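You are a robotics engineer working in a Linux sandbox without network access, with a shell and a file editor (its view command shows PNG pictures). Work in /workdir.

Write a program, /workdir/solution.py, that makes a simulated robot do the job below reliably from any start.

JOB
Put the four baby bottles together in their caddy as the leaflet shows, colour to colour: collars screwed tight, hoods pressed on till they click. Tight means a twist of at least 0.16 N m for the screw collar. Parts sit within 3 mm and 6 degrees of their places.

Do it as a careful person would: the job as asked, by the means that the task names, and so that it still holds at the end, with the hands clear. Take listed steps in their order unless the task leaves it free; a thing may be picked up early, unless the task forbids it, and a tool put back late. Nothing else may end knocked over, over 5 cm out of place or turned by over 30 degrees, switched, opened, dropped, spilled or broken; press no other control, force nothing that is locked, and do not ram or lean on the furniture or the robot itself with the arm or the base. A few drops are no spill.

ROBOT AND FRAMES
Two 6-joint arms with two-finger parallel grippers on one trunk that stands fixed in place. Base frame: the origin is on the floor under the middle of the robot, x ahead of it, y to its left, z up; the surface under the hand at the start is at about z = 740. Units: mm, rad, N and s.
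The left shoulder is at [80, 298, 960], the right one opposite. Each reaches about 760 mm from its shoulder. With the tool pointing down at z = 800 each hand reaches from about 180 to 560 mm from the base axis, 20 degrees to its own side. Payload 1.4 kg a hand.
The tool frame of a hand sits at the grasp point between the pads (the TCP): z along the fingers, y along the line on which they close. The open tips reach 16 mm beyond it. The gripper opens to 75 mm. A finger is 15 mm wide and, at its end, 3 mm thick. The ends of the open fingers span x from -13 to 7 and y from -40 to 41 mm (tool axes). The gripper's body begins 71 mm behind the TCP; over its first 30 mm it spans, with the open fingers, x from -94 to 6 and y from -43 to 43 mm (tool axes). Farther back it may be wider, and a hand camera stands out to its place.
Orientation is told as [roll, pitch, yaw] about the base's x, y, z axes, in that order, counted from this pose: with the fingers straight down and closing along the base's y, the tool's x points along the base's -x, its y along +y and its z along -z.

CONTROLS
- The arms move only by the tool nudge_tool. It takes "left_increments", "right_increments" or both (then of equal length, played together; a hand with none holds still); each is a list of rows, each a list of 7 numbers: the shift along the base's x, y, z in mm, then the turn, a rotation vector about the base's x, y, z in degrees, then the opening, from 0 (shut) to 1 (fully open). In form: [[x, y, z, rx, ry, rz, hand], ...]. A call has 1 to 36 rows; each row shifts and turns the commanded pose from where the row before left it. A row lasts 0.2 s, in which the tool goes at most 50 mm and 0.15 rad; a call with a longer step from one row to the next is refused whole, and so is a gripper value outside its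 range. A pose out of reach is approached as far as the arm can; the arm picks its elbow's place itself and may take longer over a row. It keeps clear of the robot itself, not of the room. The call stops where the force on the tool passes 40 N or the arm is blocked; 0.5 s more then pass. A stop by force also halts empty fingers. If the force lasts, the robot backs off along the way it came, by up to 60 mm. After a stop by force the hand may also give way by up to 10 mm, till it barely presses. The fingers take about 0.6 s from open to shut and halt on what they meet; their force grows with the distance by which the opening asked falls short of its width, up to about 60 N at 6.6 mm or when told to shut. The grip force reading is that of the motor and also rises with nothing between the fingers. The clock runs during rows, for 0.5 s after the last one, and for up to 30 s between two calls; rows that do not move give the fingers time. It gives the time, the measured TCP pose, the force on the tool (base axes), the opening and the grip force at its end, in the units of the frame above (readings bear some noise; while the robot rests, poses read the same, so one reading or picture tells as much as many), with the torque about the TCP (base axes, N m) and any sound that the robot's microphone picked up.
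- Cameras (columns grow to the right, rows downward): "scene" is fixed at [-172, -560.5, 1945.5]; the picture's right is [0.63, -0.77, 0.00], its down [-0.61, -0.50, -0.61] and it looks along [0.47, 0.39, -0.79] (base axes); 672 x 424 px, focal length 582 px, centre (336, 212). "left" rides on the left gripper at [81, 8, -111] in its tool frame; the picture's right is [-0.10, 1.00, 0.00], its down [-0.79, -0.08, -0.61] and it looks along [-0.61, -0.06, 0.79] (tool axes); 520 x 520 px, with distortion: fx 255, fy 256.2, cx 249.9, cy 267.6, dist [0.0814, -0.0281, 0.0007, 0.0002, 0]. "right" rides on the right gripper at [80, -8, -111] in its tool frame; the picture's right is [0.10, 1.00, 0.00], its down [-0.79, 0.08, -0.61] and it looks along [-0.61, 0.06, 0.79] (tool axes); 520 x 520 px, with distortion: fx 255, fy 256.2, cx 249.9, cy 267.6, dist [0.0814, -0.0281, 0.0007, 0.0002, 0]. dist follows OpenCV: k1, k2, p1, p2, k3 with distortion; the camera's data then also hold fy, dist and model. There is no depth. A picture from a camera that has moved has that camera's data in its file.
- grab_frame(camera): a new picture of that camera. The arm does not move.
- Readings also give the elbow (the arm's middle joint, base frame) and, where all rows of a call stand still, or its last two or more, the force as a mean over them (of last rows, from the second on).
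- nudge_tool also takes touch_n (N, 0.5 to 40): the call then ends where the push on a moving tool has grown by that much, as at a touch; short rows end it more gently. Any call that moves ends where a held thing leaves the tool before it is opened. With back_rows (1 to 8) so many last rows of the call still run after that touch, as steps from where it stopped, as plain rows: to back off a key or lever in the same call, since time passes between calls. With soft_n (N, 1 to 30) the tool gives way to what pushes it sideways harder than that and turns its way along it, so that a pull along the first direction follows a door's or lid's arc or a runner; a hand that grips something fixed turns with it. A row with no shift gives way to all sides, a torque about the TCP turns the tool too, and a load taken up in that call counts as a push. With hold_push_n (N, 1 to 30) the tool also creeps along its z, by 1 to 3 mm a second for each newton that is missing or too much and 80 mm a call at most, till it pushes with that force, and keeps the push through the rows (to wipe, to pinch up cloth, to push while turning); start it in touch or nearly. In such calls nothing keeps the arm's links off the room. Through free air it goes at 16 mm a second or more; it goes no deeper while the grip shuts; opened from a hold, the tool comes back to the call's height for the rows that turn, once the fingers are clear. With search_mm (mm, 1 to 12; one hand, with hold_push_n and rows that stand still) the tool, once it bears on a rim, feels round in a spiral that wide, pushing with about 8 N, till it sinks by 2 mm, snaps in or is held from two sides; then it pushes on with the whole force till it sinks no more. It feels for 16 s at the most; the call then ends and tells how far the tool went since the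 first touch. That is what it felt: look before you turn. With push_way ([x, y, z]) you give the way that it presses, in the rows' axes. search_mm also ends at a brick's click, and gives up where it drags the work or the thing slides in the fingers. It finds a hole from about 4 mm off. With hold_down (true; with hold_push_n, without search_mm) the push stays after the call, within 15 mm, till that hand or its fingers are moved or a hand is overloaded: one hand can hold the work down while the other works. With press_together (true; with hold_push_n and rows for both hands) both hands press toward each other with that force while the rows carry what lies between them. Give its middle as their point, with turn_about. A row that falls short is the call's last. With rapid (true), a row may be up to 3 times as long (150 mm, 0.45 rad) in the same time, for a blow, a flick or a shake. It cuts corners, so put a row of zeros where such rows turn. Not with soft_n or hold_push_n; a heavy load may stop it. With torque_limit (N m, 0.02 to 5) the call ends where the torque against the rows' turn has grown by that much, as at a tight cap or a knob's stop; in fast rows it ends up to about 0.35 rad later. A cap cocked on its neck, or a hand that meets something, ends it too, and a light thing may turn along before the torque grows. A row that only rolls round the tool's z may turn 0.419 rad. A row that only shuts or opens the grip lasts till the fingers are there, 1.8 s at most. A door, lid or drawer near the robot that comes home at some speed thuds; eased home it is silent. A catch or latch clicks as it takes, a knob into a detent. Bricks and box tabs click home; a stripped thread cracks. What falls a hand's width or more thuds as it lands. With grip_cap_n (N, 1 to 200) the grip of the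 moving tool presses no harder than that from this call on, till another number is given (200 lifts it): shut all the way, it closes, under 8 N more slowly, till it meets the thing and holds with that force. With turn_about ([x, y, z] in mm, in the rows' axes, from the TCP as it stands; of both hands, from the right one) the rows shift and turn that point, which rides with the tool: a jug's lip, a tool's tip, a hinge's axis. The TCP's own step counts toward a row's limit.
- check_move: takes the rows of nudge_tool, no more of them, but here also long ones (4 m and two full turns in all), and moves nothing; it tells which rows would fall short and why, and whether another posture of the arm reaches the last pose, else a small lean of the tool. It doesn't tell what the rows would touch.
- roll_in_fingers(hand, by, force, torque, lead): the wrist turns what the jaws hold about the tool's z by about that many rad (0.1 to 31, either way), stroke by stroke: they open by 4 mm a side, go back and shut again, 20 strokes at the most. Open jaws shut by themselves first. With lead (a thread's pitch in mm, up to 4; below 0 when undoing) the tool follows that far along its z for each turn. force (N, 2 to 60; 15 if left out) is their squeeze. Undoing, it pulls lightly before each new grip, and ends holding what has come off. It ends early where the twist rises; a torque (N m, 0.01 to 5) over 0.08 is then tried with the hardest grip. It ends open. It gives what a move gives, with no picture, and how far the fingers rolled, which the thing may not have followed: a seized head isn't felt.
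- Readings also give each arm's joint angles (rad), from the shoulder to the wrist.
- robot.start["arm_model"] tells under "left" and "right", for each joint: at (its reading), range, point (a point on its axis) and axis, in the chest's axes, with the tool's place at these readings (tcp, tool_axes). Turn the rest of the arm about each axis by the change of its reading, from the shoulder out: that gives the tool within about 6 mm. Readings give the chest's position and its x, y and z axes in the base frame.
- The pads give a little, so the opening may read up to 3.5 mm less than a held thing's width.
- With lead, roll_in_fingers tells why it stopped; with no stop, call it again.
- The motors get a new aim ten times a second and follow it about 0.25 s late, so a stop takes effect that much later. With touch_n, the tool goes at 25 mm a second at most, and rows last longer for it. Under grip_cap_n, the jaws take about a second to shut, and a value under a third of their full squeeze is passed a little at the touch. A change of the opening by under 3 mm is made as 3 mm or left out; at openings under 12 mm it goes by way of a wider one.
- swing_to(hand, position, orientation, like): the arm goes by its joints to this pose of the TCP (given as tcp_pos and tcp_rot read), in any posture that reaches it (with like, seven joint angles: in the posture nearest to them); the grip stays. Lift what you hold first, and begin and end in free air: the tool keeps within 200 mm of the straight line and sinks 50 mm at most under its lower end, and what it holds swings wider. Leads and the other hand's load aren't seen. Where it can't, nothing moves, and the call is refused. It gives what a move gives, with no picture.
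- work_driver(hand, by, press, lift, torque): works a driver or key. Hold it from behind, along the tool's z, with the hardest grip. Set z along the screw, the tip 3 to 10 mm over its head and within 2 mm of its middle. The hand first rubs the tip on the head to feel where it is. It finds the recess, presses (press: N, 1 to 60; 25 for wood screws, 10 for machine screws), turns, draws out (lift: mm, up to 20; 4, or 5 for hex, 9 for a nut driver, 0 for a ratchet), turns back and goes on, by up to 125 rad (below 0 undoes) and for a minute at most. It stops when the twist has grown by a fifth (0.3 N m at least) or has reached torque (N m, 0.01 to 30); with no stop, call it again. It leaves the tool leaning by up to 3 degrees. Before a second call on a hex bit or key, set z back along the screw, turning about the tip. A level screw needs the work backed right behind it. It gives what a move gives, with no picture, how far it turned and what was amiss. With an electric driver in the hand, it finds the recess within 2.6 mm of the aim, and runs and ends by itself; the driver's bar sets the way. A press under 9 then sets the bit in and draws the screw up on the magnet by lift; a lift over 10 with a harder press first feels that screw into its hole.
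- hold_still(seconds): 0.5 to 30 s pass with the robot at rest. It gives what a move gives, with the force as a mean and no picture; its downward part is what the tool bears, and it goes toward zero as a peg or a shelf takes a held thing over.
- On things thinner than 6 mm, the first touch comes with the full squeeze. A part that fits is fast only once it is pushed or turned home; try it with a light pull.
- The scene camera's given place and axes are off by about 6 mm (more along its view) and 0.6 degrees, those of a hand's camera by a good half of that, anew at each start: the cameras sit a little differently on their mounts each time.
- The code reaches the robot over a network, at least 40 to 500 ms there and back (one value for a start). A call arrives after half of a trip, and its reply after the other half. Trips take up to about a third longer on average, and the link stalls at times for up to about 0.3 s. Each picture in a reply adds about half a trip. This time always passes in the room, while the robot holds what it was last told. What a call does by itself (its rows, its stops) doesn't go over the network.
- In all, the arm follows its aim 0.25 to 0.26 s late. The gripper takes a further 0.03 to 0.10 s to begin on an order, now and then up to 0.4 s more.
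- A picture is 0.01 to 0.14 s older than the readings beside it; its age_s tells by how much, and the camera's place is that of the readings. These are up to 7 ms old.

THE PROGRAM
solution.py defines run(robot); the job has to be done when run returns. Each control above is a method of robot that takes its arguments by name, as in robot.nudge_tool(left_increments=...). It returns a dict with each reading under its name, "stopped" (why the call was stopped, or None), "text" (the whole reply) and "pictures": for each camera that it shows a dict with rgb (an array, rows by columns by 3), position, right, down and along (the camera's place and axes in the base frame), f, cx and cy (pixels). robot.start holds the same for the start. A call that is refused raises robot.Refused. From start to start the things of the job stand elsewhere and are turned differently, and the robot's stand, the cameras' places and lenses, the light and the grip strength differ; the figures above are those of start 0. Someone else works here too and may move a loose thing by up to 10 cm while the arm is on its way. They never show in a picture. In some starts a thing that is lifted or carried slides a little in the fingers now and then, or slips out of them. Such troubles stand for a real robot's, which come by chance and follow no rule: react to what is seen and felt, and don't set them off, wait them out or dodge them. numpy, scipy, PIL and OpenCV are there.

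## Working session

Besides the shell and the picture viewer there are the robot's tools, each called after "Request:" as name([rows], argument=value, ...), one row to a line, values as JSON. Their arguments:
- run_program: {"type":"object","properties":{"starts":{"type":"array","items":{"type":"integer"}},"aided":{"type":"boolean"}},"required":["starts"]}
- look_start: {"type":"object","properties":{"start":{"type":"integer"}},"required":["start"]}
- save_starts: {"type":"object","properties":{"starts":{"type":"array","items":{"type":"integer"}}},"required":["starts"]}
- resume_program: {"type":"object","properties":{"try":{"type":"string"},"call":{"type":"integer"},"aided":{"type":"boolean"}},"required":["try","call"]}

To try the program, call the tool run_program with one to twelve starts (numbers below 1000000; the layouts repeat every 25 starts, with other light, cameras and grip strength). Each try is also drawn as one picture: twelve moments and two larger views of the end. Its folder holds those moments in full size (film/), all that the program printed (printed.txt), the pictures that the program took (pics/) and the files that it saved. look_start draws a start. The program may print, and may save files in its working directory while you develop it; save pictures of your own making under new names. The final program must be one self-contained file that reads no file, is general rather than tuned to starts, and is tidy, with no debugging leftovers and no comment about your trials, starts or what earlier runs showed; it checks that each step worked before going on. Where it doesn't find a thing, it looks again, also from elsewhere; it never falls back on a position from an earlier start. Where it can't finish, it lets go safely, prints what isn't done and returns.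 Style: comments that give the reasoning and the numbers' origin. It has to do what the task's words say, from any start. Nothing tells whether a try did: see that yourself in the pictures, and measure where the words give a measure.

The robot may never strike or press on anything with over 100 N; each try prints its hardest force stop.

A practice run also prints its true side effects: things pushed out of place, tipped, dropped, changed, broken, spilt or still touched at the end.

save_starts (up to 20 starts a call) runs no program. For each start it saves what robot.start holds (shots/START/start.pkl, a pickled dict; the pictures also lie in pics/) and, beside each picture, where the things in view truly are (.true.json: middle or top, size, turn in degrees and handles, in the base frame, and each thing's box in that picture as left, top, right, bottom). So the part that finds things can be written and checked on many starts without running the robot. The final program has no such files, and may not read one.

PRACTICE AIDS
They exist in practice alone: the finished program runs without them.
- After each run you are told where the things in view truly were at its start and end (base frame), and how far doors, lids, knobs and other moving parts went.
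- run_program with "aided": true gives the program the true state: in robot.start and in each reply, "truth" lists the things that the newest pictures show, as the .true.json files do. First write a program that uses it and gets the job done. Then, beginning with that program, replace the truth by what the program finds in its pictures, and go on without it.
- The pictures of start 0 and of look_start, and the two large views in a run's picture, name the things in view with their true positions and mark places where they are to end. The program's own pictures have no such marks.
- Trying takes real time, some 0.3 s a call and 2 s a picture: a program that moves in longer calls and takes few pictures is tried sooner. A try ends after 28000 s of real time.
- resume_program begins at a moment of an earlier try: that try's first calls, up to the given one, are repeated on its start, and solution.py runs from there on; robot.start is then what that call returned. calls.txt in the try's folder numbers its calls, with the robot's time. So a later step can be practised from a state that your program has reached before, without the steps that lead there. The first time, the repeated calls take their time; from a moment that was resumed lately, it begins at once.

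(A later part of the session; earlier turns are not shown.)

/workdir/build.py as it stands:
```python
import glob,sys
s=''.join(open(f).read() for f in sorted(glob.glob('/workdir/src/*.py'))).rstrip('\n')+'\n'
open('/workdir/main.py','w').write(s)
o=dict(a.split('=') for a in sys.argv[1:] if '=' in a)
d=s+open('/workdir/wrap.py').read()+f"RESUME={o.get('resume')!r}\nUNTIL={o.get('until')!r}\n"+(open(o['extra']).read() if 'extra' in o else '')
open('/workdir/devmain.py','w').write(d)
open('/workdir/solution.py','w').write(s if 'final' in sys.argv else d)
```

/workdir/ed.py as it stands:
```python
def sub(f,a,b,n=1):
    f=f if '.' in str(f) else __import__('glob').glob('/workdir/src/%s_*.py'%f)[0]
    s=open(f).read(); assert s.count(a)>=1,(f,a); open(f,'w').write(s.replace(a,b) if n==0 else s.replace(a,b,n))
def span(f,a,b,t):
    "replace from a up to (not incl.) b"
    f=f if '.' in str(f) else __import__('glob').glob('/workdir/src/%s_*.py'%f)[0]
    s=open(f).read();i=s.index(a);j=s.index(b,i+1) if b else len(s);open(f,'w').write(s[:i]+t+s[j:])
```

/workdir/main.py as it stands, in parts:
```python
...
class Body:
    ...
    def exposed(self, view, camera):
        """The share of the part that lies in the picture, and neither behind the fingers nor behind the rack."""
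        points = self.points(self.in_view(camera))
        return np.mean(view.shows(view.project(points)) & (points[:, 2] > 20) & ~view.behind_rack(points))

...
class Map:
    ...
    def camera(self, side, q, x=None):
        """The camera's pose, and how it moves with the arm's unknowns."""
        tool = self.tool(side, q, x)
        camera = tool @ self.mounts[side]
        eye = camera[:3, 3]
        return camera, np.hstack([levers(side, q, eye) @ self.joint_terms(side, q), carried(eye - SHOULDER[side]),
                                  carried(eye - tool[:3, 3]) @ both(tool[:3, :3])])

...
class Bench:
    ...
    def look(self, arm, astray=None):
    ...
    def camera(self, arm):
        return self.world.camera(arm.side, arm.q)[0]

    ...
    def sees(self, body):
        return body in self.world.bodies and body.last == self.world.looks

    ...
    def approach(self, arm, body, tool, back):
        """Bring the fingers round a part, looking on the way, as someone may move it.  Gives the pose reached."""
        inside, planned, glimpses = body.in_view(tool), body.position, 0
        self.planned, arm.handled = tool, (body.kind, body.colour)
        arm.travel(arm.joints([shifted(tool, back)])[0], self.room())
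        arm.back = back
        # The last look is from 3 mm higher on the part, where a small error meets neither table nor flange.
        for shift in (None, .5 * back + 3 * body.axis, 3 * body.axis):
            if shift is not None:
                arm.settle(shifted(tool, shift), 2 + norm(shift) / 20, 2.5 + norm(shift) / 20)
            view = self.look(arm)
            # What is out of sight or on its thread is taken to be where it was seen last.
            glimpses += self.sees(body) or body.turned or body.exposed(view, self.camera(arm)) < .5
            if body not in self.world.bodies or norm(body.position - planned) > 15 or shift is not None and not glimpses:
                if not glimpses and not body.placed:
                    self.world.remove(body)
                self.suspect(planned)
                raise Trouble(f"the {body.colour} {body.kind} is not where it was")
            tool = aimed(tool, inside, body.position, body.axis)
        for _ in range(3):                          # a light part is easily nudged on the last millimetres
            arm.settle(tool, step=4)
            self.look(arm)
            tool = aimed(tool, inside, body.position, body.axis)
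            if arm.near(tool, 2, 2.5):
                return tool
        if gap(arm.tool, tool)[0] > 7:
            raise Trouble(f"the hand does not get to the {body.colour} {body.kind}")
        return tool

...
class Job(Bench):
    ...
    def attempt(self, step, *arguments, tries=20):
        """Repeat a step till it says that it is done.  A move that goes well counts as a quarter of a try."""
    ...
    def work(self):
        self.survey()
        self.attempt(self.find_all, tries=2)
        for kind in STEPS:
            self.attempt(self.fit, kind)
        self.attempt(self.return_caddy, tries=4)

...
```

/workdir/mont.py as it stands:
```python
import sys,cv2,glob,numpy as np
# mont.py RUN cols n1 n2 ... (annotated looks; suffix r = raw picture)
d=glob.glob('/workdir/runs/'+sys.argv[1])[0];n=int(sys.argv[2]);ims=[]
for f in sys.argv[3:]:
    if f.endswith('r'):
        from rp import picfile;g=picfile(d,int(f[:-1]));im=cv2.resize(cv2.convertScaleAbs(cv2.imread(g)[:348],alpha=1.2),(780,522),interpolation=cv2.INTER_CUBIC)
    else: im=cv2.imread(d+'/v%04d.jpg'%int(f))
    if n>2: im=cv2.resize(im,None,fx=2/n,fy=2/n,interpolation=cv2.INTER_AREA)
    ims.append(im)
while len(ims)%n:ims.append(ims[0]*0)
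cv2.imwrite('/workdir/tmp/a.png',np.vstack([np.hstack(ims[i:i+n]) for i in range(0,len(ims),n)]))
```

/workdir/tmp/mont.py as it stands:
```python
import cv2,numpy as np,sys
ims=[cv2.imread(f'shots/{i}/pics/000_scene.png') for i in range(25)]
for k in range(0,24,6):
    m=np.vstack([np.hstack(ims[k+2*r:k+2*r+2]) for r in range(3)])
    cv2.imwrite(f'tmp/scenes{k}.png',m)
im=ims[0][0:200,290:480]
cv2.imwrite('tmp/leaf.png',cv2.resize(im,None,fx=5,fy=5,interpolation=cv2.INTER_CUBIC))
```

Request:
resume_program(try="056_start24", call=494, aided=true)

```text
start 24: the program ran to its end; ended at 3042 s after 889 calls; force stops 0; side effects: none; picture: runs/061_start24/film.png
truly, at the start (base frame, mm): bottle caddy middle [582.0, 60.0, 756.0], turned -90.0 degrees; baby bottle middle [355.0, 279.0, 790.0], turned -166.0 degrees; vent tube middle [308.0, -314.0, 750.0], turned 70.0 degrees; teat middle [608.0, -435.0, 760.0], turned -90.0 degrees; baby bottle middle [452.0, 168.0, 790.0], turned -146.0 degrees; vent tube middle [495.0, -325.0, 794.0], turned -90.0 degrees; teat middle [482.0, -76.0, 760.0], turned -173.0 degrees; baby bottle middle [454.0, 274.0, 790.0], turned 6.0 degrees; vent tube middle [705.0, -52.0, 758.0], turned -90.0 degrees; teat middle [679.0, 122.0, 760.0], turned 94.0 degrees; baby bottle middle [631.0, 402.0, 790.0], turned -150.0 degrees; vent tube middle [674.0, -225.0, 753.0], turned 97.0 degrees; teat middle [402.0, -34.0, 760.0], turned 139.0 degrees; screw collar middle [492.0, -483.0, 749.0], turned -87.0 degrees; bottle hood middle [741.0, 433.0, 764.0], turned 95.0 degrees; screw collar middle [546.0, -163.0, 749.0], turned 75.0 degrees
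truly, at the end (base frame, mm): bottle caddy middle [557.0, 85.0, 756.0], turned -71.0 degrees; baby bottle middle [514.0, 200.0, 798.0], turned -83.0 degrees; vent tube middle [572.0, 45.0, 816.0], turned 112.0 degrees; baby bottle middle [542.0, 124.0, 798.0], turned 20.0 degrees; vent tube middle [597.0, -30.0, 816.0], turned 129.0 degrees; baby bottle middle [572.0, 45.0, 798.0], turned 43.0 degrees; vent tube middle [541.0, 124.0, 816.0], turned -70.0 degrees; baby bottle middle [597.0, -30.0, 798.0], turned 1.0 degrees; vent tube middle [515.0, 201.0, 816.0], turned -165.0 degrees; screw collar middle [514.0, 200.0, 846.0], turned -108.0 degrees; bottle hood middle [514.0, 200.0, 873.0], turned 141.0 degrees; screw collar middle [542.0, 124.0, 846.0], turned 104.0 degrees; bottle hood middle [542.0, 124.0, 873.0], turned 47.0 degrees; screw collar middle [572.0, 45.0, 846.0], turned -60.0 degrees; bottle hood middle [572.0, 45.0, 873.0], turned 173.0 degrees; screw collar middle [597.0, -30.0, 846.0], turned 45.0 degrees
Trying again: the tan teat is not where it was.
Trying again: the yellow bottle is not where it was.
Trying again: the yellow bottle is not where it was.
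Trying again: the yellow bottle is not where it was.
END calls 1383 clock 3041 real 1409 wait 1308
```

```bash
cd /workdir && W=170 ./lg 061_start24 494 1900 'caddy|SHIFT|TROUBLE|set_aside|haul|stroke|torque'
```

```text
 494 1171 slide_caddy [520.2 78.1] -102.0
 511 1207 haul off [-0.3 -3.1 1.3] lag [-22.8 15.1 -17.7]
 514 1212 find_caddy
 516 1215 caddy [522.1 72.3] -103.0 home [64.4 12.9]
 516 1215 set_aside tan teat [684.2 115.5 740.8] t1 s53
 520 1224 TROUBLE the tan teat is not where it was
 525 1236 == caddy [522.2 72.3] [502, 507, 525, 503]
 525 1236 slide_caddy [547.1 73.7] -111.0
 539 1259 haul off [0.4 -1.7 2.5] lag [26.5 1.3 16.]
 542 1263 find_caddy
 544 1266 caddy [539.7 70.2] -109.0 home [46.9 18.7]
 544 1266 == caddy [539.7 70.2] [531, 529, 538, 508]
 544 1266 set_aside purple collar [427.7 55.1 740.] t0 s74
 567 1325 SHIFTED_CADDY tan teat [684.5 115.3 740.4] t0 s6
 567 1325 slide_caddy [482.7 68.1] -91.0
 586 1366 haul off [0.3 5.2 0.1] lag [-36.8 -0.9 -22.]
 589 1370 find_caddy
 591 1374 caddy [487. 76.7] -93.0 home [99.6 3.3]
 591 1374 set_aside tan teat [684.4 115.3 740.5] t0 s11
 611 1411 SHIFTED_CADDY tan teat [684.1 115.3 740.6] t1 s15
 611 1411 == caddy [486.9 76.7] [446, 466, 499, 491]
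 670 1526 stroke right lean 18.0 deg 156 N 12
 722 1655 stroke right lean 12.0 deg 60 N 25
 752 1713 !! stopped in row 3 (right hand): the torque grew by the amount asked; the commanded pose is now the measured one []
 753 1714 twist stopped in row 3 (right hand): the torque grew by the amount asked; the commanded pose is now the measured one {'torque_limit': 0.17} purple collar [477.9
 787 1784 stroke left lean 30.0 deg 144 N 12
 844 1928 stroke left lean 18.0 deg 60 N 25
 876 1991 !! stopped in row 3 (left hand): the torque grew by the amount asked; the commanded pose is now the measured one []
 877 1992 twist stopped in row 3 (left hand): the torque grew by the amount asked; the commanded pose is now the measured one {'torque_limit': 0.17} yellow collar [482.2 
 917 2065 stroke left lean 18.0 deg 156 N 12
 970 2200 stroke left lean 12.0 deg 60 N 27
1001 2260 !! stopped in row 3 (left hand): the torque grew by the amount asked; the commanded pose is now the measured one []
1002 2261 twist stopped in row 3 (left hand): the torque grew by the amount asked; the commanded pose is now the measured one {'torque_limit': 0.17} pink collar [488.3 11
1055 2368 stroke left lean 12.0 deg 180 N 12
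1108 2511 stroke left lean 12.0 deg 60 N 27
1138 2570 !! stopped in row 3 (left hand): the torque grew by the amount asked; the commanded pose is now the measured one []
1139 2571 twist stopped in row 3 (left hand): the torque grew by the amount asked; the commanded pose is now the measured one {'torque_limit': 0.17} teal collar [493.1 20
1341 2957 == return_caddy real 1337 wait 1241
1341 2957 slide_caddy [568.7 74.2] -67.0
1345 2967 TROUBLE the yellow bottle is not where it was
1346 2970 == return_caddy real 1343 wait 1245
1346 2970 slide_caddy [568.7 74.2] -67.0
1350 2976 TROUBLE the yellow bottle is not where it was
1351 2979 == return_caddy real 1348 wait 1249
1351 2979 slide_caddy [568.7 74.2] -67.0
1355 2986 TROUBLE the yellow bottle is not where it was
1356 2989 == return_caddy real 1353 wait 1253
1356 2989 slide_caddy [568.7 74.2] -67.0
1377 3028 haul off [2.1 3.2 5.2] lag [31.2 -11.1 12.5]
1380 3033 find_caddy
1382 3035 caddy [562.1 80.4] -70.0 home [33. 20.2]
1382 3035 == return_caddy real 1408 wait 1306
```

```bash
cd /workdir && W=200 ./lg 061_start24 1341 1346 '.'; W=200 ./lg 061_start24 516 525 '.'; ./py mont.py 061_start24 4 518 520 522 1343 1345 1358 1360 1382
```

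```text
1341 2957 == fit hood real 1337 wait 1241
1341 2957 == return_caddy real 1337 wait 1241
1341 2957 slide_caddy [568.7 74.2] -67.0
1341 2957 approach left yellow bottle [485.1 36.7 748.2] t0 s161 q [71. 68. 223. -92. 211. 17.]
1343 2963 look l n1 | -yellow bottle [485.1 36.7 748.2] t0 s161 T [-3.1 4.3 -0.2] tilt 0
1345 2967 look l n0 | -yellow bottle [485.1 36.7 748.2] t0 s161 T [-3.1 4.3 -0.2] tilt 0
1345 2967 TROUBLE the yellow bottle is not where it was
1346 2970 == return_caddy real 1343 wait 1245
1346 2970 slide_caddy [568.7 74.2] -67.0
1346 2970 approach left yellow bottle [485.1 36.7 748.2] t0 s161 q [71. 61. 203. -37. 216. 38.]
 516 1215 look l n9 | +teal bottle [550.5 191.8 747.8] t0 s40 T [-4.5 5.2 0.2] tilt 0 | +purple bottle [494.9 -48. 748.3] t0 s53 T [-3.9 5. -0.3] tilt 0
 516 1215 caddy [522.1 72.3] -103.0 home [64.4 12.9]
 516 1215 set_aside tan teat [684.2 115.5 740.8] t1 s53
 516 1215 take grip 26 lean 54.0 open 34 cost 0.5 0.4 RELAY [550. 345. 739.5] [0. 0. 1.]
 516 1215 approach left tan teat [684.2 115.5 740.8] t1 s53 q [15. 126. 85. 28. 97. -54.]
 518 1221 look l n0 | -tan teat [684.2 115.5 740.8] t1 s53 T [-5.2 6.5 -0.8] tilt 0
 520 1224 look l n0 | -tan teat [684.2 115.5 740.8] t1 s53 T [-5.2 6.5 -0.8] tilt 0
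 520 1224 TROUBLE the tan teat is not where it was
 521 1228 == fit teat real 48 wait 41
 521 1228 search
 523 1231 look l n5
 525 1236 look l n6
 525 1236 == fit teat real 55 wait 46
 525 1236 search
 525 1236 == caddy [522.2 72.3] [502, 507, 525, 503]
 525 1236 slide_caddy [547.1 73.7] -111.0
 525 1236 approach left pink bottle [530.6 111.9 748.] t0 s36 q [38. 66. 166. 25. 164. 7.][ WARN:0@0.010] global loadsave.cpp:275 findDecoder imread_('/workdir/runs/061_start24/v0522.jpg'): can't open/read file: check file path/integrity
Traceback (most recent call last):
  File "/workdir/mont.py", line 8, in <module>
    if n>2: im=cv2.resize(im,None,fx=2/n,fy=2/n,interpolation=cv2.INTER_AREA)
               ~~~~~~~~~~^^^^^^^^^^^^^^^^^^^^^^^^^^^^^^^^^^^^^^^^^^^^^^^^^^^^
cv2.error: OpenCV(4.12.0) /io/opencv/modules/imgproc/src/resize.cpp:4208: error: (-215:Assertion failed) !ssize.empty() in function 'resize'
```

```bash
cd /workdir && ./py mont.py 061_start24 4 518 520 523 1343 1345 1358 1360 1382
```

```text
[ WARN:0@0.011] global loadsave.cpp:275 findDecoder imread_('/workdir/runs/061_start24/v1358.jpg'): can't open/read file: check file path/integrity
Traceback (most recent call last):
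  File "/workdir/mont.py", line 8, in <module>
    if n>2: im=cv2.resize(im,None,fx=2/n,fy=2/n,interpolation=cv2.INTER_AREA)
               ~~~~~~~~~~^^^^^^^^^^^^^^^^^^^^^^^^^^^^^^^^^^^^^^^^^^^^^^^^^^^^
cv2.error: OpenCV(4.12.0) /io/opencv/modules/imgproc/src/resize.cpp:4208: error: (-215:Assertion failed) !ssize.empty() in function 'resize'
```

```bash
cd /workdir && sed -i 's/^import\(.*\)$/import\1/' mont.py && cat mont.py && cat > mont.py <<'E'
import sys,glob,cv2,numpy as np
d=glob.glob('/workdir/runs/'+sys.argv[1])[0];n=int(sys.argv[2]);have=sorted(int(f[-8:-4]) for f in glob.glob(d+'/v*.jpg'))
ims=[]
for a in sys.argv[3:]:
    k=min(have,key=lambda h:abs(h-int(a)+.1));im=cv2.imread(f'{d}/v{k:04d}.jpg')[:520]
    if n>2: im=cv2.resize(im,None,fx=2/n,fy=2/n,interpolation=cv2.INTER_AREA)
    cv2.putText(im,str(k),(2,14),0,.5,(0,255,255),2);ims.append(im)
while len(ims)%n:ims.append(ims[0]*0)
cv2.imwrite('/workdir/tmp/a.png',np.vstack([np.hstack(ims[i:i+n]) for i in range(0,len(ims),n)]))
E
./py mont.py 061_start24 4 518 520 523 1343 1345 1358 1360 1382
```

```text
import sys,cv2,glob,numpy as np
# mont.py RUN cols n1 n2 ... (annotated looks; suffix r = raw picture)
d=glob.glob('/workdir/runs/'+sys.argv[1])[0];n=int(sys.argv[2]);ims=[]
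for f in sys.argv[3:]:
    if f.endswith('r'):
        from rp import picfile;g=picfile(d,int(f[:-1]));im=cv2.resize(cv2.convertScaleAbs(cv2.imread(g)[:348],alpha=1.2),(780,522),interpolation=cv2.INTER_CUBIC)
    else: im=cv2.imread(d+'/v%04d.jpg'%int(f))
    if n>2: im=cv2.resize(im,None,fx=2/n,fy=2/n,interpolation=cv2.INTER_AREA)
    ims.append(im)
while len(ims)%n:ims.append(ims[0]*0)
cv2.imwrite('/workdir/tmp/a.png',np.vstack([np.hstack(ims[i:i+n]) for i in range(0,len(ims),n)]))
```

View /workdir/tmp/a.png

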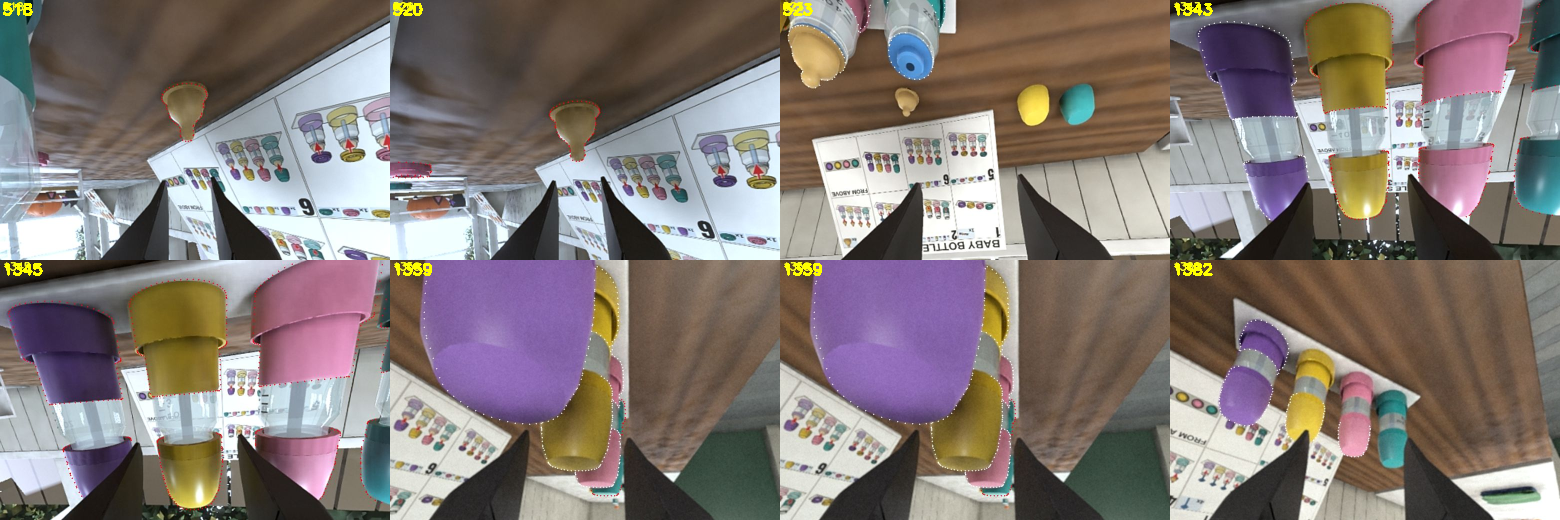

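```bash
cd /workdir && sed -i 's/;cv2.putText.*;ims/;ims/; s/^    cv2.putText(im,str(k).*;ims.append(im)/    ims.append(im)/' mont.py && cat > tmp/e.py <<'E'
from ed import *
sub(7,'''            # What is out of sight or on its thread is taken to be where it was seen last.
            glimpses += self.sees(body) or body.turned or body.exposed(view, self.camera(arm)) < .5
''','''            # What is out of sight is taken to be where it was seen last; a moved caddy shows in any look.
            glimpses += self.sees(body) or body.turned or body.placed or body.exposed(view, self.camera(arm)) < .5
''')
sub(7,"if not glimpses and not body.placed:","if not glimpses:")
sub(8,"self.attempt(self.return_caddy, tries=4)","self.attempt(self.return_caddy, tries=6)")
E
./py tmp/e.py && python3 build.py && rm -rf src062 && cp -r src src062
```

```text
(no output)
```

Request:
run_program(starts=[40,43,31,35,47,26,41,46,28,29], aided=true)

```text
start 40: the simulator could not run this start; take another

start 43: the simulator could not run this start; take another

start 31: the simulator could not run this start; take another

start 35: the simulator could not run this start; take another

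start 47: the simulator could not run this start; take another

start 26: the simulator could not run this start; take another

start 41: the program ran to its end; ended at 2427 s after 1191 calls; force stops 0; side effects: none; picture: runs/062_start41/film.png
truly, at the start (base frame, mm): bottle caddy middle [532.0, -40.0, 756.0], turned -90.0 degrees; baby bottle middle [633.0, 161.0, 790.0], turned -117.0 degrees; vent tube middle [520.0, -525.0, 753.0], turned 122.0 degrees; teat middle [650.0, -373.0, 760.0], turned -55.0 degrees; baby bottle middle [372.0, 268.0, 790.0], turned 58.0 degrees; vent tube middle [430.0, -513.0, 753.0], turned 8.0 degrees; teat middle [490.0, -339.0, 760.0], turned 4.0 degrees; baby bottle middle [408.0, 158.0, 790.0], turned -29.0 degrees; vent tube middle [422.0, -338.0, 753.0], turned -130.0 degrees; teat middle [573.0, -311.0, 760.0], turned 163.0 degrees; baby bottle middle [543.0, 211.0, 790.0], turned -170.0 degrees; vent tube middle [615.0, -467.0, 753.0], turned 50.0 degrees; teat middle [766.0, -288.0, 760.0], turned -25.0 degrees; screw collar middle [288.0, -367.0, 749.0], turned 74.0 degrees; bottle hood middle [285.0, 99.0, 764.0], turned 79.0 degrees; screw collar middle [414.0, -152.0, 749.0], turned -151.0 degrees
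truly, at the end (base frame, mm): bottle caddy middle [498.0, -68.0, 756.0], turned -69.0 degrees; baby bottle middle [453.0, 48.0, 798.0], turned -37.0 degrees; baby bottle middle [484.0, -31.0, 798.0], turned 77.0 degrees; vent tube middle [484.0, -31.0, 816.0], turned 140.0 degrees; baby bottle middle [514.0, -105.0, 798.0], turned 31.0 degrees; baby bottle middle [543.0, -183.0, 798.0], turned -33.0 degrees; screw collar middle [453.0, 48.0, 846.0], turned 113.0 degrees; bottle hood middle [453.0, 48.0, 873.0], turned 90.0 degrees; screw collar middle [484.0, -31.0, 846.0], turned 98.0 degrees; bottle hood middle [484.0, -31.0, 873.0], turned 38.0 degrees; screw collar middle [514.0, -105.0, 846.0], turned -116.0 degrees; bottle hood middle [514.0, -105.0, 873.0], turned 35.0 degrees; screw collar middle [543.0, -182.0, 846.0], turned -123.0 degrees; bottle hood middle [543.0, -182.0, 874.0], turned -116.0 degrees; drying stand middle [432.0, -420.0, 780.0], turned -90.0 degrees
END calls 1191 clock 2427 real 3222 wait 1161

start 46: the program ran to its end; ended at 2561 s after 1229 calls; force stops 0; side effects: none; picture: runs/062_start46/film.png
truly, at the start (base frame, mm): bottle caddy middle [551.0, 63.0, 756.0], turned -99.0 degrees; baby bottle middle [529.0, 304.0, 790.0], turned -45.0 degrees; vent tube middle [321.0, -34.0, 753.0], turned -106.0 degrees; teat middle [385.0, 80.0, 760.0], turned 166.0 degrees; baby bottle middle [417.0, 287.0, 790.0], turned 33.0 degrees; vent tube middle [629.0, -339.0, 753.0], turned 53.0 degrees; teat middle [308.0, -195.0, 760.0], turned 82.0 degrees; baby bottle middle [720.0, 484.0, 790.0], turned -17.0 degrees; vent tube middle [545.0, -166.0, 753.0], turned 31.0 degrees; teat middle [698.0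, -222.0, 760.0], turned -43.0 degrees; baby bottle middle [353.0, 514.0, 790.0], turned -177.0 degrees; vent tube middle [487.0, -258.0, 755.0], turned -162.0 degrees; teat middle [401.0, -170.0, 760.0], turned 79.0 degrees; screw collar middle [466.0, -476.0, 749.0], turned 48.0 degrees; bottle hood middle [661.0, 320.0, 764.0], turned 76.0 degrees; screw collar middle [561.0, -410.0, 749.0], turned -88.0 degrees
truly, at the end (base frame, mm): bottle caddy middle [527.0, 89.0, 756.0], turned -101.0 degrees; baby bottle middle [552.0, 209.0, 798.0], turned 122.0 degrees; vent tube middle [522.0, 48.0, 816.0], turned 112.0 degrees; baby bottle middle [537.0, 130.0, 798.0], turned 53.0 degrees; vent tube middle [552.0, 210.0, 816.0], turned -120.0 degrees; baby bottle middle [521.0, 49.0, 798.0], turned -1.0 degrees; vent tube middle [536.0, 130.0, 816.0], turned 126.0 degrees; baby bottle middle [506.0, -32.0, 798.0], turned 171.0 degrees; screw collar middle [552.0, 209.0, 846.0], turned 130.0 degrees; bottle hood middle [552.0, 209.0, 873.0], turned 68.0 degrees; screw collar middle [537.0, 130.0, 846.0], turned -169.0 degrees; bottle hood middle [537.0, 130.0, 873.0], turned -47.0 degrees; screw collar middle [521.0, 49.0, 846.0], turned -7.0 degrees; bottle hood middle [521.0, 49.0, 873.0], turned -61.0 degrees; screw collar middle [506.0, -32.0, 846.0], turned 163.0 degrees; bottle hood middle [506.0, -32.0, 873.0], turned -105.0 degrees
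END calls 1229 clock 2561 real 3308 wait 1192

start 28: the simulator could not run this start; take another

start 29: the simulator could not run this start; take another
```

```bash
cd /workdir; ls -d runs/062*; for d in runs/062*; do echo $d $(stat -c %y $d/log.txt 2>/dev/null| cut -c12-19) $(grep 'real' $d/log.txt 2>/dev/null| tail -1 | cut -c1-80) '|' $(tail -1 $d/log.txt 2>/dev/null| cut -c1-60); done; free -m; df -h /workdir /tmp | cat; du -sh runs; nproc; cat /sys/fs/cgroup/memory.events /sys/fs/cgroup/memory.peak /sys/fs/cgroup/memory.max 2>/dev/null
```

```text
runs/062_start26
runs/062_start28
runs/062_start29
runs/062_start31
runs/062_start35
runs/062_start40
runs/062_start41
runs/062_start43
runs/062_start46
runs/062_start47
runs/062_start26 05:31:39 326 644 == fit vent real 410 wait 271 | 338 689 look r n2 | +blue vent [ 548.4 -384.5 760.3]
runs/062_start28 05:31:39 340 622 == fit teat real 449 wait 284 | 348 640 look r n2 | +tan teat [ 543.8 -236.3 740.3] t
runs/062_start29 05:00:49 326 618 == fit vent real 453 wait 269 | 327 627 approach left blue vent [340.7 165.2 759.5] t78
runs/062_start31 05:31:39 255 597 == fit vent real 370 wait 239 | 269 649 look r n2
runs/062_start35 05:31:39 334 619 == fit teat real 427 wait 275 | 348 648 put q [ 32. 92. 91. 101. 159. -6.] [ 554. -
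runs/062_start40 05:31:40 306 659 == fit vent real 412 wait 269 | 328 712 look r n3 sig [0.2 0.3 0.3] load ok in [ 9.6
runs/062_start41 05:47:08 1190 2423 == return_caddy real 3221 wait 1160 | 1191 2427 END
runs/062_start43 05:31:44 320 690 == fit vent real 408 wait 272 | 320 690 move_rack from [ 516.1 -345.1] -1.0 to [ 496. -
runs/062_start46 05:48:18 1228 2556 == return_caddy real 3307 wait 1191 | 1229 2561 END
runs/062_start47 05:31:39 312 612 == fit vent real 398 wait 256 | 330 653 look r n3 sig [0.3 0.1 0.3] load ok in [ 9.3
               total        used        free      shared  buff/cache   available
Mem:            3984         405        3315          13         526        3579
Swap:              0           0           0
Filesystem      Size  Used Avail Use% Mounted on
/dev/vda        252G   11G   71G  13% /
/dev/vda        252G   11G   71G  13% /
8.9G	runs
2
```

```bash
cd /workdir && sed -i "s/r='062_start47';j=job(r,312)/r='062_start41';j=job(r,260)/; s/if x>312/if x>262/" tmp/mem.py && ./py tmp/mem.py; sed -n '/^class Room/,$p' src/4_room.py; sed -n '/^class Choices/,/^class Load/p' src/6_plan.py
```

```text
imports                        now 45 peak 45
devmain                        now 105 peak 107
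job                            now 109 peak 109
view                   peak 17 MB kept 8  0.06s
observe                peak 3 MB kept 1  0.40s
carve                  peak 3 MB kept 0  0.03s
outline                peak 5 MB kept 0  0.02s
room                   peak 24 MB kept 18  0.11s
source                 peak 24 MB kept 19  0.22s
stops                  peak 24 MB kept 18  0.24s
seat                   peak 24 MB kept 18  0.11s
bring                  peak 2 MB kept 0  0.03s
look_at                peak 67 MB kept 0  0.49s
route                  peak 24 MB kept 0  0.13s
no arm can turn the yellow collar
end                            now 159 peak 198
class Room:
    """The distance to the nearest obstacle, up to FAR, for any point over the table."""

    FAR, LAYER = 30, 3.0

    def __init__(self, world, fixed, bodies, caddy, shunned):
        self.world, self.shunned = world, shunned
        pieces = [(np.array([(x, y) for x in (0, 135) for y in (-190, 190)]), 220)]     # the robot's trunk
        if caddy is not None:
            pieces.append((plate_of(caddy), PLATE[2]))
        for body in bodies:
            for rings in rings_of(body.layers, body.position, body.axis):
                pieces += [(pair, pair[..., 2].max() - TABLE) for pair in map(np.vstack, zip(rings, rings[1:]))]
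        drawn = np.zeros(CELLS, np.uint8)
        for points, top in sorted(pieces, key=lambda piece: piece[1]):
            footprint(points, drawn, int(np.clip(4 * round(top / 4), 4, 252)))
        self.heights = np.maximum(fixed, drawn)
        levels = np.flatnonzero(np.bincount(self.heights.ravel()))[1:]
        beside = [np.minimum(distance_to(self.heights >= level), self.FAR).astype(np.uint8) for level in levels]
        self.field = np.full((int((240 + self.FAR) / self.LAYER) + 2,) + CELLS, self.FAR, np.uint8)
        for index, layer in enumerate(self.field):
            for level, distance in zip(levels, beside):
                above = max(index * self.LAYER - level, 0)
                if above < self.FAR:
                    np.minimum(layer, cv2.LUT(distance, np.hypot(np.arange(256), above).clip(0, 255).astype(np.uint8)), layer)
                if above == 0:
                    break

    def distance(self, points):
        layer = np.clip(np.rint((points[..., 2] - TABLE) / self.LAYER).astype(int), 0, len(self.field) - 1)
        return self.field[(layer, *cells_of(points))].astype(float)

    def clearance(self, side, postures, width, load=None):
        """The least distance from the hand, its load and the wrist to anything, in each posture."""
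        points, tips = hand_points(side, width)
        points = apply(self.world.tool(side, postures), points if load is None else np.vstack([points, load]))
        errors = self.world.errors[side]
        wrist = apply(self.world.ends(side, errors)[0], wrist_points(side, postures + self.world.rough_error(errors)))
        points = np.concatenate([points, wrist], -2)
        height = points[..., 2] - TABLE
        height[..., :tips] *= 4                     # the tips have to work 3 mm over the table
        least = np.minimum(self.distance(points), height).min(-1)
        # The robot keeps five balls round the hand out of a box round its stand (fitted to check_move's
        # answers).  It goes by its aim, which lies up to 9 mm from the readings.
        core = apply(chain(side, postures)[0], np.array([(0, 0, 0), (-44, 0, -85), (-90, 0, -85), (80, 0, -110), -WRIST]))
        barred = norm(np.maximum(abs(core) - (165, 406, 848), 0)) < np.add((15, 75, 46, 18, 40), 9)
        return np.where(barred.any(-1), -1, least)
class Choices:
    """All ways for one arm to take one grip at one place, with what each costs (inf: impossible).

    `shifts` are further places, relative to this one, that the hand has to get to with the part.
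    """

    def __init__(self, world, room, side, grip, position, axis, shifts=(), spins=SPINS, skew=0.0):
        self.side, self.grip = side, grip
        self.opening = grip.opening + 20 * abs(skew)    # a pad is up to 20 mm wide
        self.tools = grip.tools(position, axis, spins, skew)
        self.q = world.joints(side, self.tools)
        self.cost = np.full(self.tools.shape[:2], np.inf)
        self.back = np.zeros(self.tools.shape[:2] + (3,))
        index = np.nonzero((margins(self.q) > 0).all(-1))
        if not len(index[0]) or skew and grip.fits:
            return
        tools = self.tools[index]

        # What is already in the hand may lie a little off the plan, and there is no other grip to choose.
        least_elbow, least_rest, least_clear = (.17, .03, 1) if isinstance(grip, Load) else (.2, .05, 3)

        def strain(tools):
            """Near a joint's end the arm cannot correct its aim, and near things it must not err."""
            postures = world.joints(side, tools)
            left = margins(postures)
            elbow, rest = left[:, 2], np.delete(left, 2, 1).min(1)
            clear = room.clearance(side, np.nan_to_num(postures), self.opening)
            cost = (np.maximum(.6 - elbow, 0) / .3) ** 2 + (np.maximum(.35 - elbow, 0) / .06) ** 2
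            cost += (np.maximum(.2 - rest, 0) / .15) ** 2 + (np.maximum(12 - clear, 0) / 5) ** 2
            return np.where((elbow > least_elbow) & (rest > least_rest) & (clear >= least_clear), cost, np.inf)

        cost = np.max([strain(shifted(tools, shift)) for shift in [np.zeros(3), *shifts]], 0)
        keep = np.isfinite(cost)
        index, tools, cost = tuple(i[keep] for i in index), tools[keep], cost[keep]
        # The hand comes and goes along its fingers, where the camera keeps the part in view, or else upright.
        backs = np.array([unit(UP / 2 - tools[:, :3, 2]), UP + 0 * tools[:, :3, 2]]) * STANDOFF
        extra = np.array([np.maximum(strain(shifted(tools, back / 2)), strain(shifted(tools, back))) for back in backs])
        extra[1] += .8
        self.back[index] = backs[extra.argmin(0), np.arange(len(tools))]
        eyes = apply(shifted(tools, self.back[index] / 2), MOUNT[side][None, :3, 3])
        view = room.distance(eyes + np.linspace(.15, .75, 7)[:, None] * (position + 10 * UP - eyes)).min(1)
        self.cost[index] = (np.maximum(cost, extra.min(0)) + 1.2 * (view < 4) + .08 * self.q[index][:, 5] ** 2
                            + .5 * np.arccos(-tools[:, 2, 2].clip(-1, 1)) ** 2
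                            + grip.fits * .4 * (grip.leans[index[0]] - .25) ** 2 + 3 * abs(skew))
        for tool in room.shunned:
            distance, angle = gap(tools, tool)
            self.cost[index] += 4 * (distance < 30) * np.maximum(1 - angle / .8, 0)

    def best(self, lean):
        """For a lean: the least cost, the tool's pose, and the shift that takes it clear of the part."""
        spin = self.cost[lean].argmin()
        return self.cost[lean, spin], self.tools[lean, spin], self.back[lean, spin]


class Station:
    """A place where a part is, or could be put, with the cheapest way there for each arm, grip and lean."""

    def __init__(self, world, room, grips, position, axis, shifts, base=None, skew=0.0):
        self.world, self.room, self.grips = world, room, grips
        self.position, self.axis, self.shifts, self.skew = position, axis, shifts, skew
        self.base = base                            # the cup or bottle, if this is a seat

    def choices(self, side, grip):
        choices = Choices(self.world, self.room, side, grip, self.position, self.axis, self.shifts, skew=self.skew)
        if self.base:                               # leaning by more than 66 degrees, the camera is too low to see a seat
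            choices.cost[(grip.leans > 1.2 + .1 * isinstance(grip, Load)) | (not grip.fits)] = np.inf
        return choices

    @cached_property
    def options(self):
        ways = [self.choices(side, grip) for side in SIDE for grip in self.grips]
        return [(choices, lean) for choices in ways for lean in range(len(choices.cost))]

    @cached_property
    def cost(self):
        return np.array([choices.cost[lean].min() for choices, lean in self.options])

    def way(self, arm):
        """The best way here for the part in this arm's hand, as it lies there now."""
        return self.choices(arm.side, arm.load).best(0)


def cheapest(source, targets, stops):
    """The cost of the best way to one of the targets with up to two stops, and the station that it goes to first."""
    ends = np.array([target.cost for target in targets])
    totals = (source.cost + ends).min(1)
    if stops:
        costs = np.array([stop.cost for stop in stops])
        onward = (costs + ends.min(0)).min(1) + RELAY
        onward = np.minimum(onward, ((costs[:, None] + costs).min(2) + onward).min(1) + RELAY)
        totals = np.r_[totals, (costs + source.cost).min(1) + onward]
    return totals.min(), (targets + stops)[totals.argmin()]


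def aimed(tool, inside, position, axis):
    """The pose nearest to `tool` in which a part, lying in the hand as `inside`, is at this place."""
    rotation = turn(swing(tool[:3, :3] @ inside[1], axis)) @ tool[:3, :3]
    return pose(rotation, position - rotation @ inside[0])


# How far a part may have pivoted between the pads, and slid along them, and still be held.
PIVOTS = np.radians(np.arange(-63, 64, 7))
SLIDES = np.array([(x, 0, z) for x in range(-20, 21, 2) for z in range(-20, 21, 2)], float)


class Load:
```

```bash
cd /workdir && for r in 41 46; do echo "-- $r"; W=150 ./lg 062_start$r 0 9999 'TROUBLE|END|!!|seated False|haul| caddy \[' | grep -v 'snap\|torque\|== caddy' | uniq; done; cat > memwatch.sh <<'E'
#!/bin/bash
while true; do echo "$(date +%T) $(free -m | awk '/Mem/{print $7}') $(ps -eo rss --sort=-rss | awk 'NR>1&&NR<10{printf "%d ",$1/1024}')"; sleep 30; done > /workdir/tmp/mem.log
E
chmod +x memwatch.sh; (setsid nohup ./memwatch.sh >/dev/null 2>&1 &)
```

```text
-- 41
 82 160 haul off [-3.8 1.1 0.7] lag [2.9 -2.4 0.1]
 87 167 caddy [498.3 -71.2] -69.0 home [44.8 21.1]
1191 2427 END
-- 46
 60 119 haul off [1.2 0.2 -0.2] lag [-16.4 15. -6.3]
 65 126 caddy [520.8 88.9] -101.0 home [36.2 1.8]
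 407 905 seated False [-0.9 0.9 106.7] tan teat [527.9 129.1 855.] t16 s2a
 411 912 seated False [-0.8 0.6 105.6] tan teat [528. 128.7 854.] t15 s4a
 436 958 seated False [-1.1 1. 106.6] tan teat [527.6 128.9 854.9] t16 s9a
 459 1006 seated False [-1.3 1.1 106.4] tan teat [527.4 129.1 854.7] t16 s13a
 487 1052 seated False [-1.6 2.1 104.] tan teat [526.9 129.6 852.3] t1 s2
1229 2561 END
```

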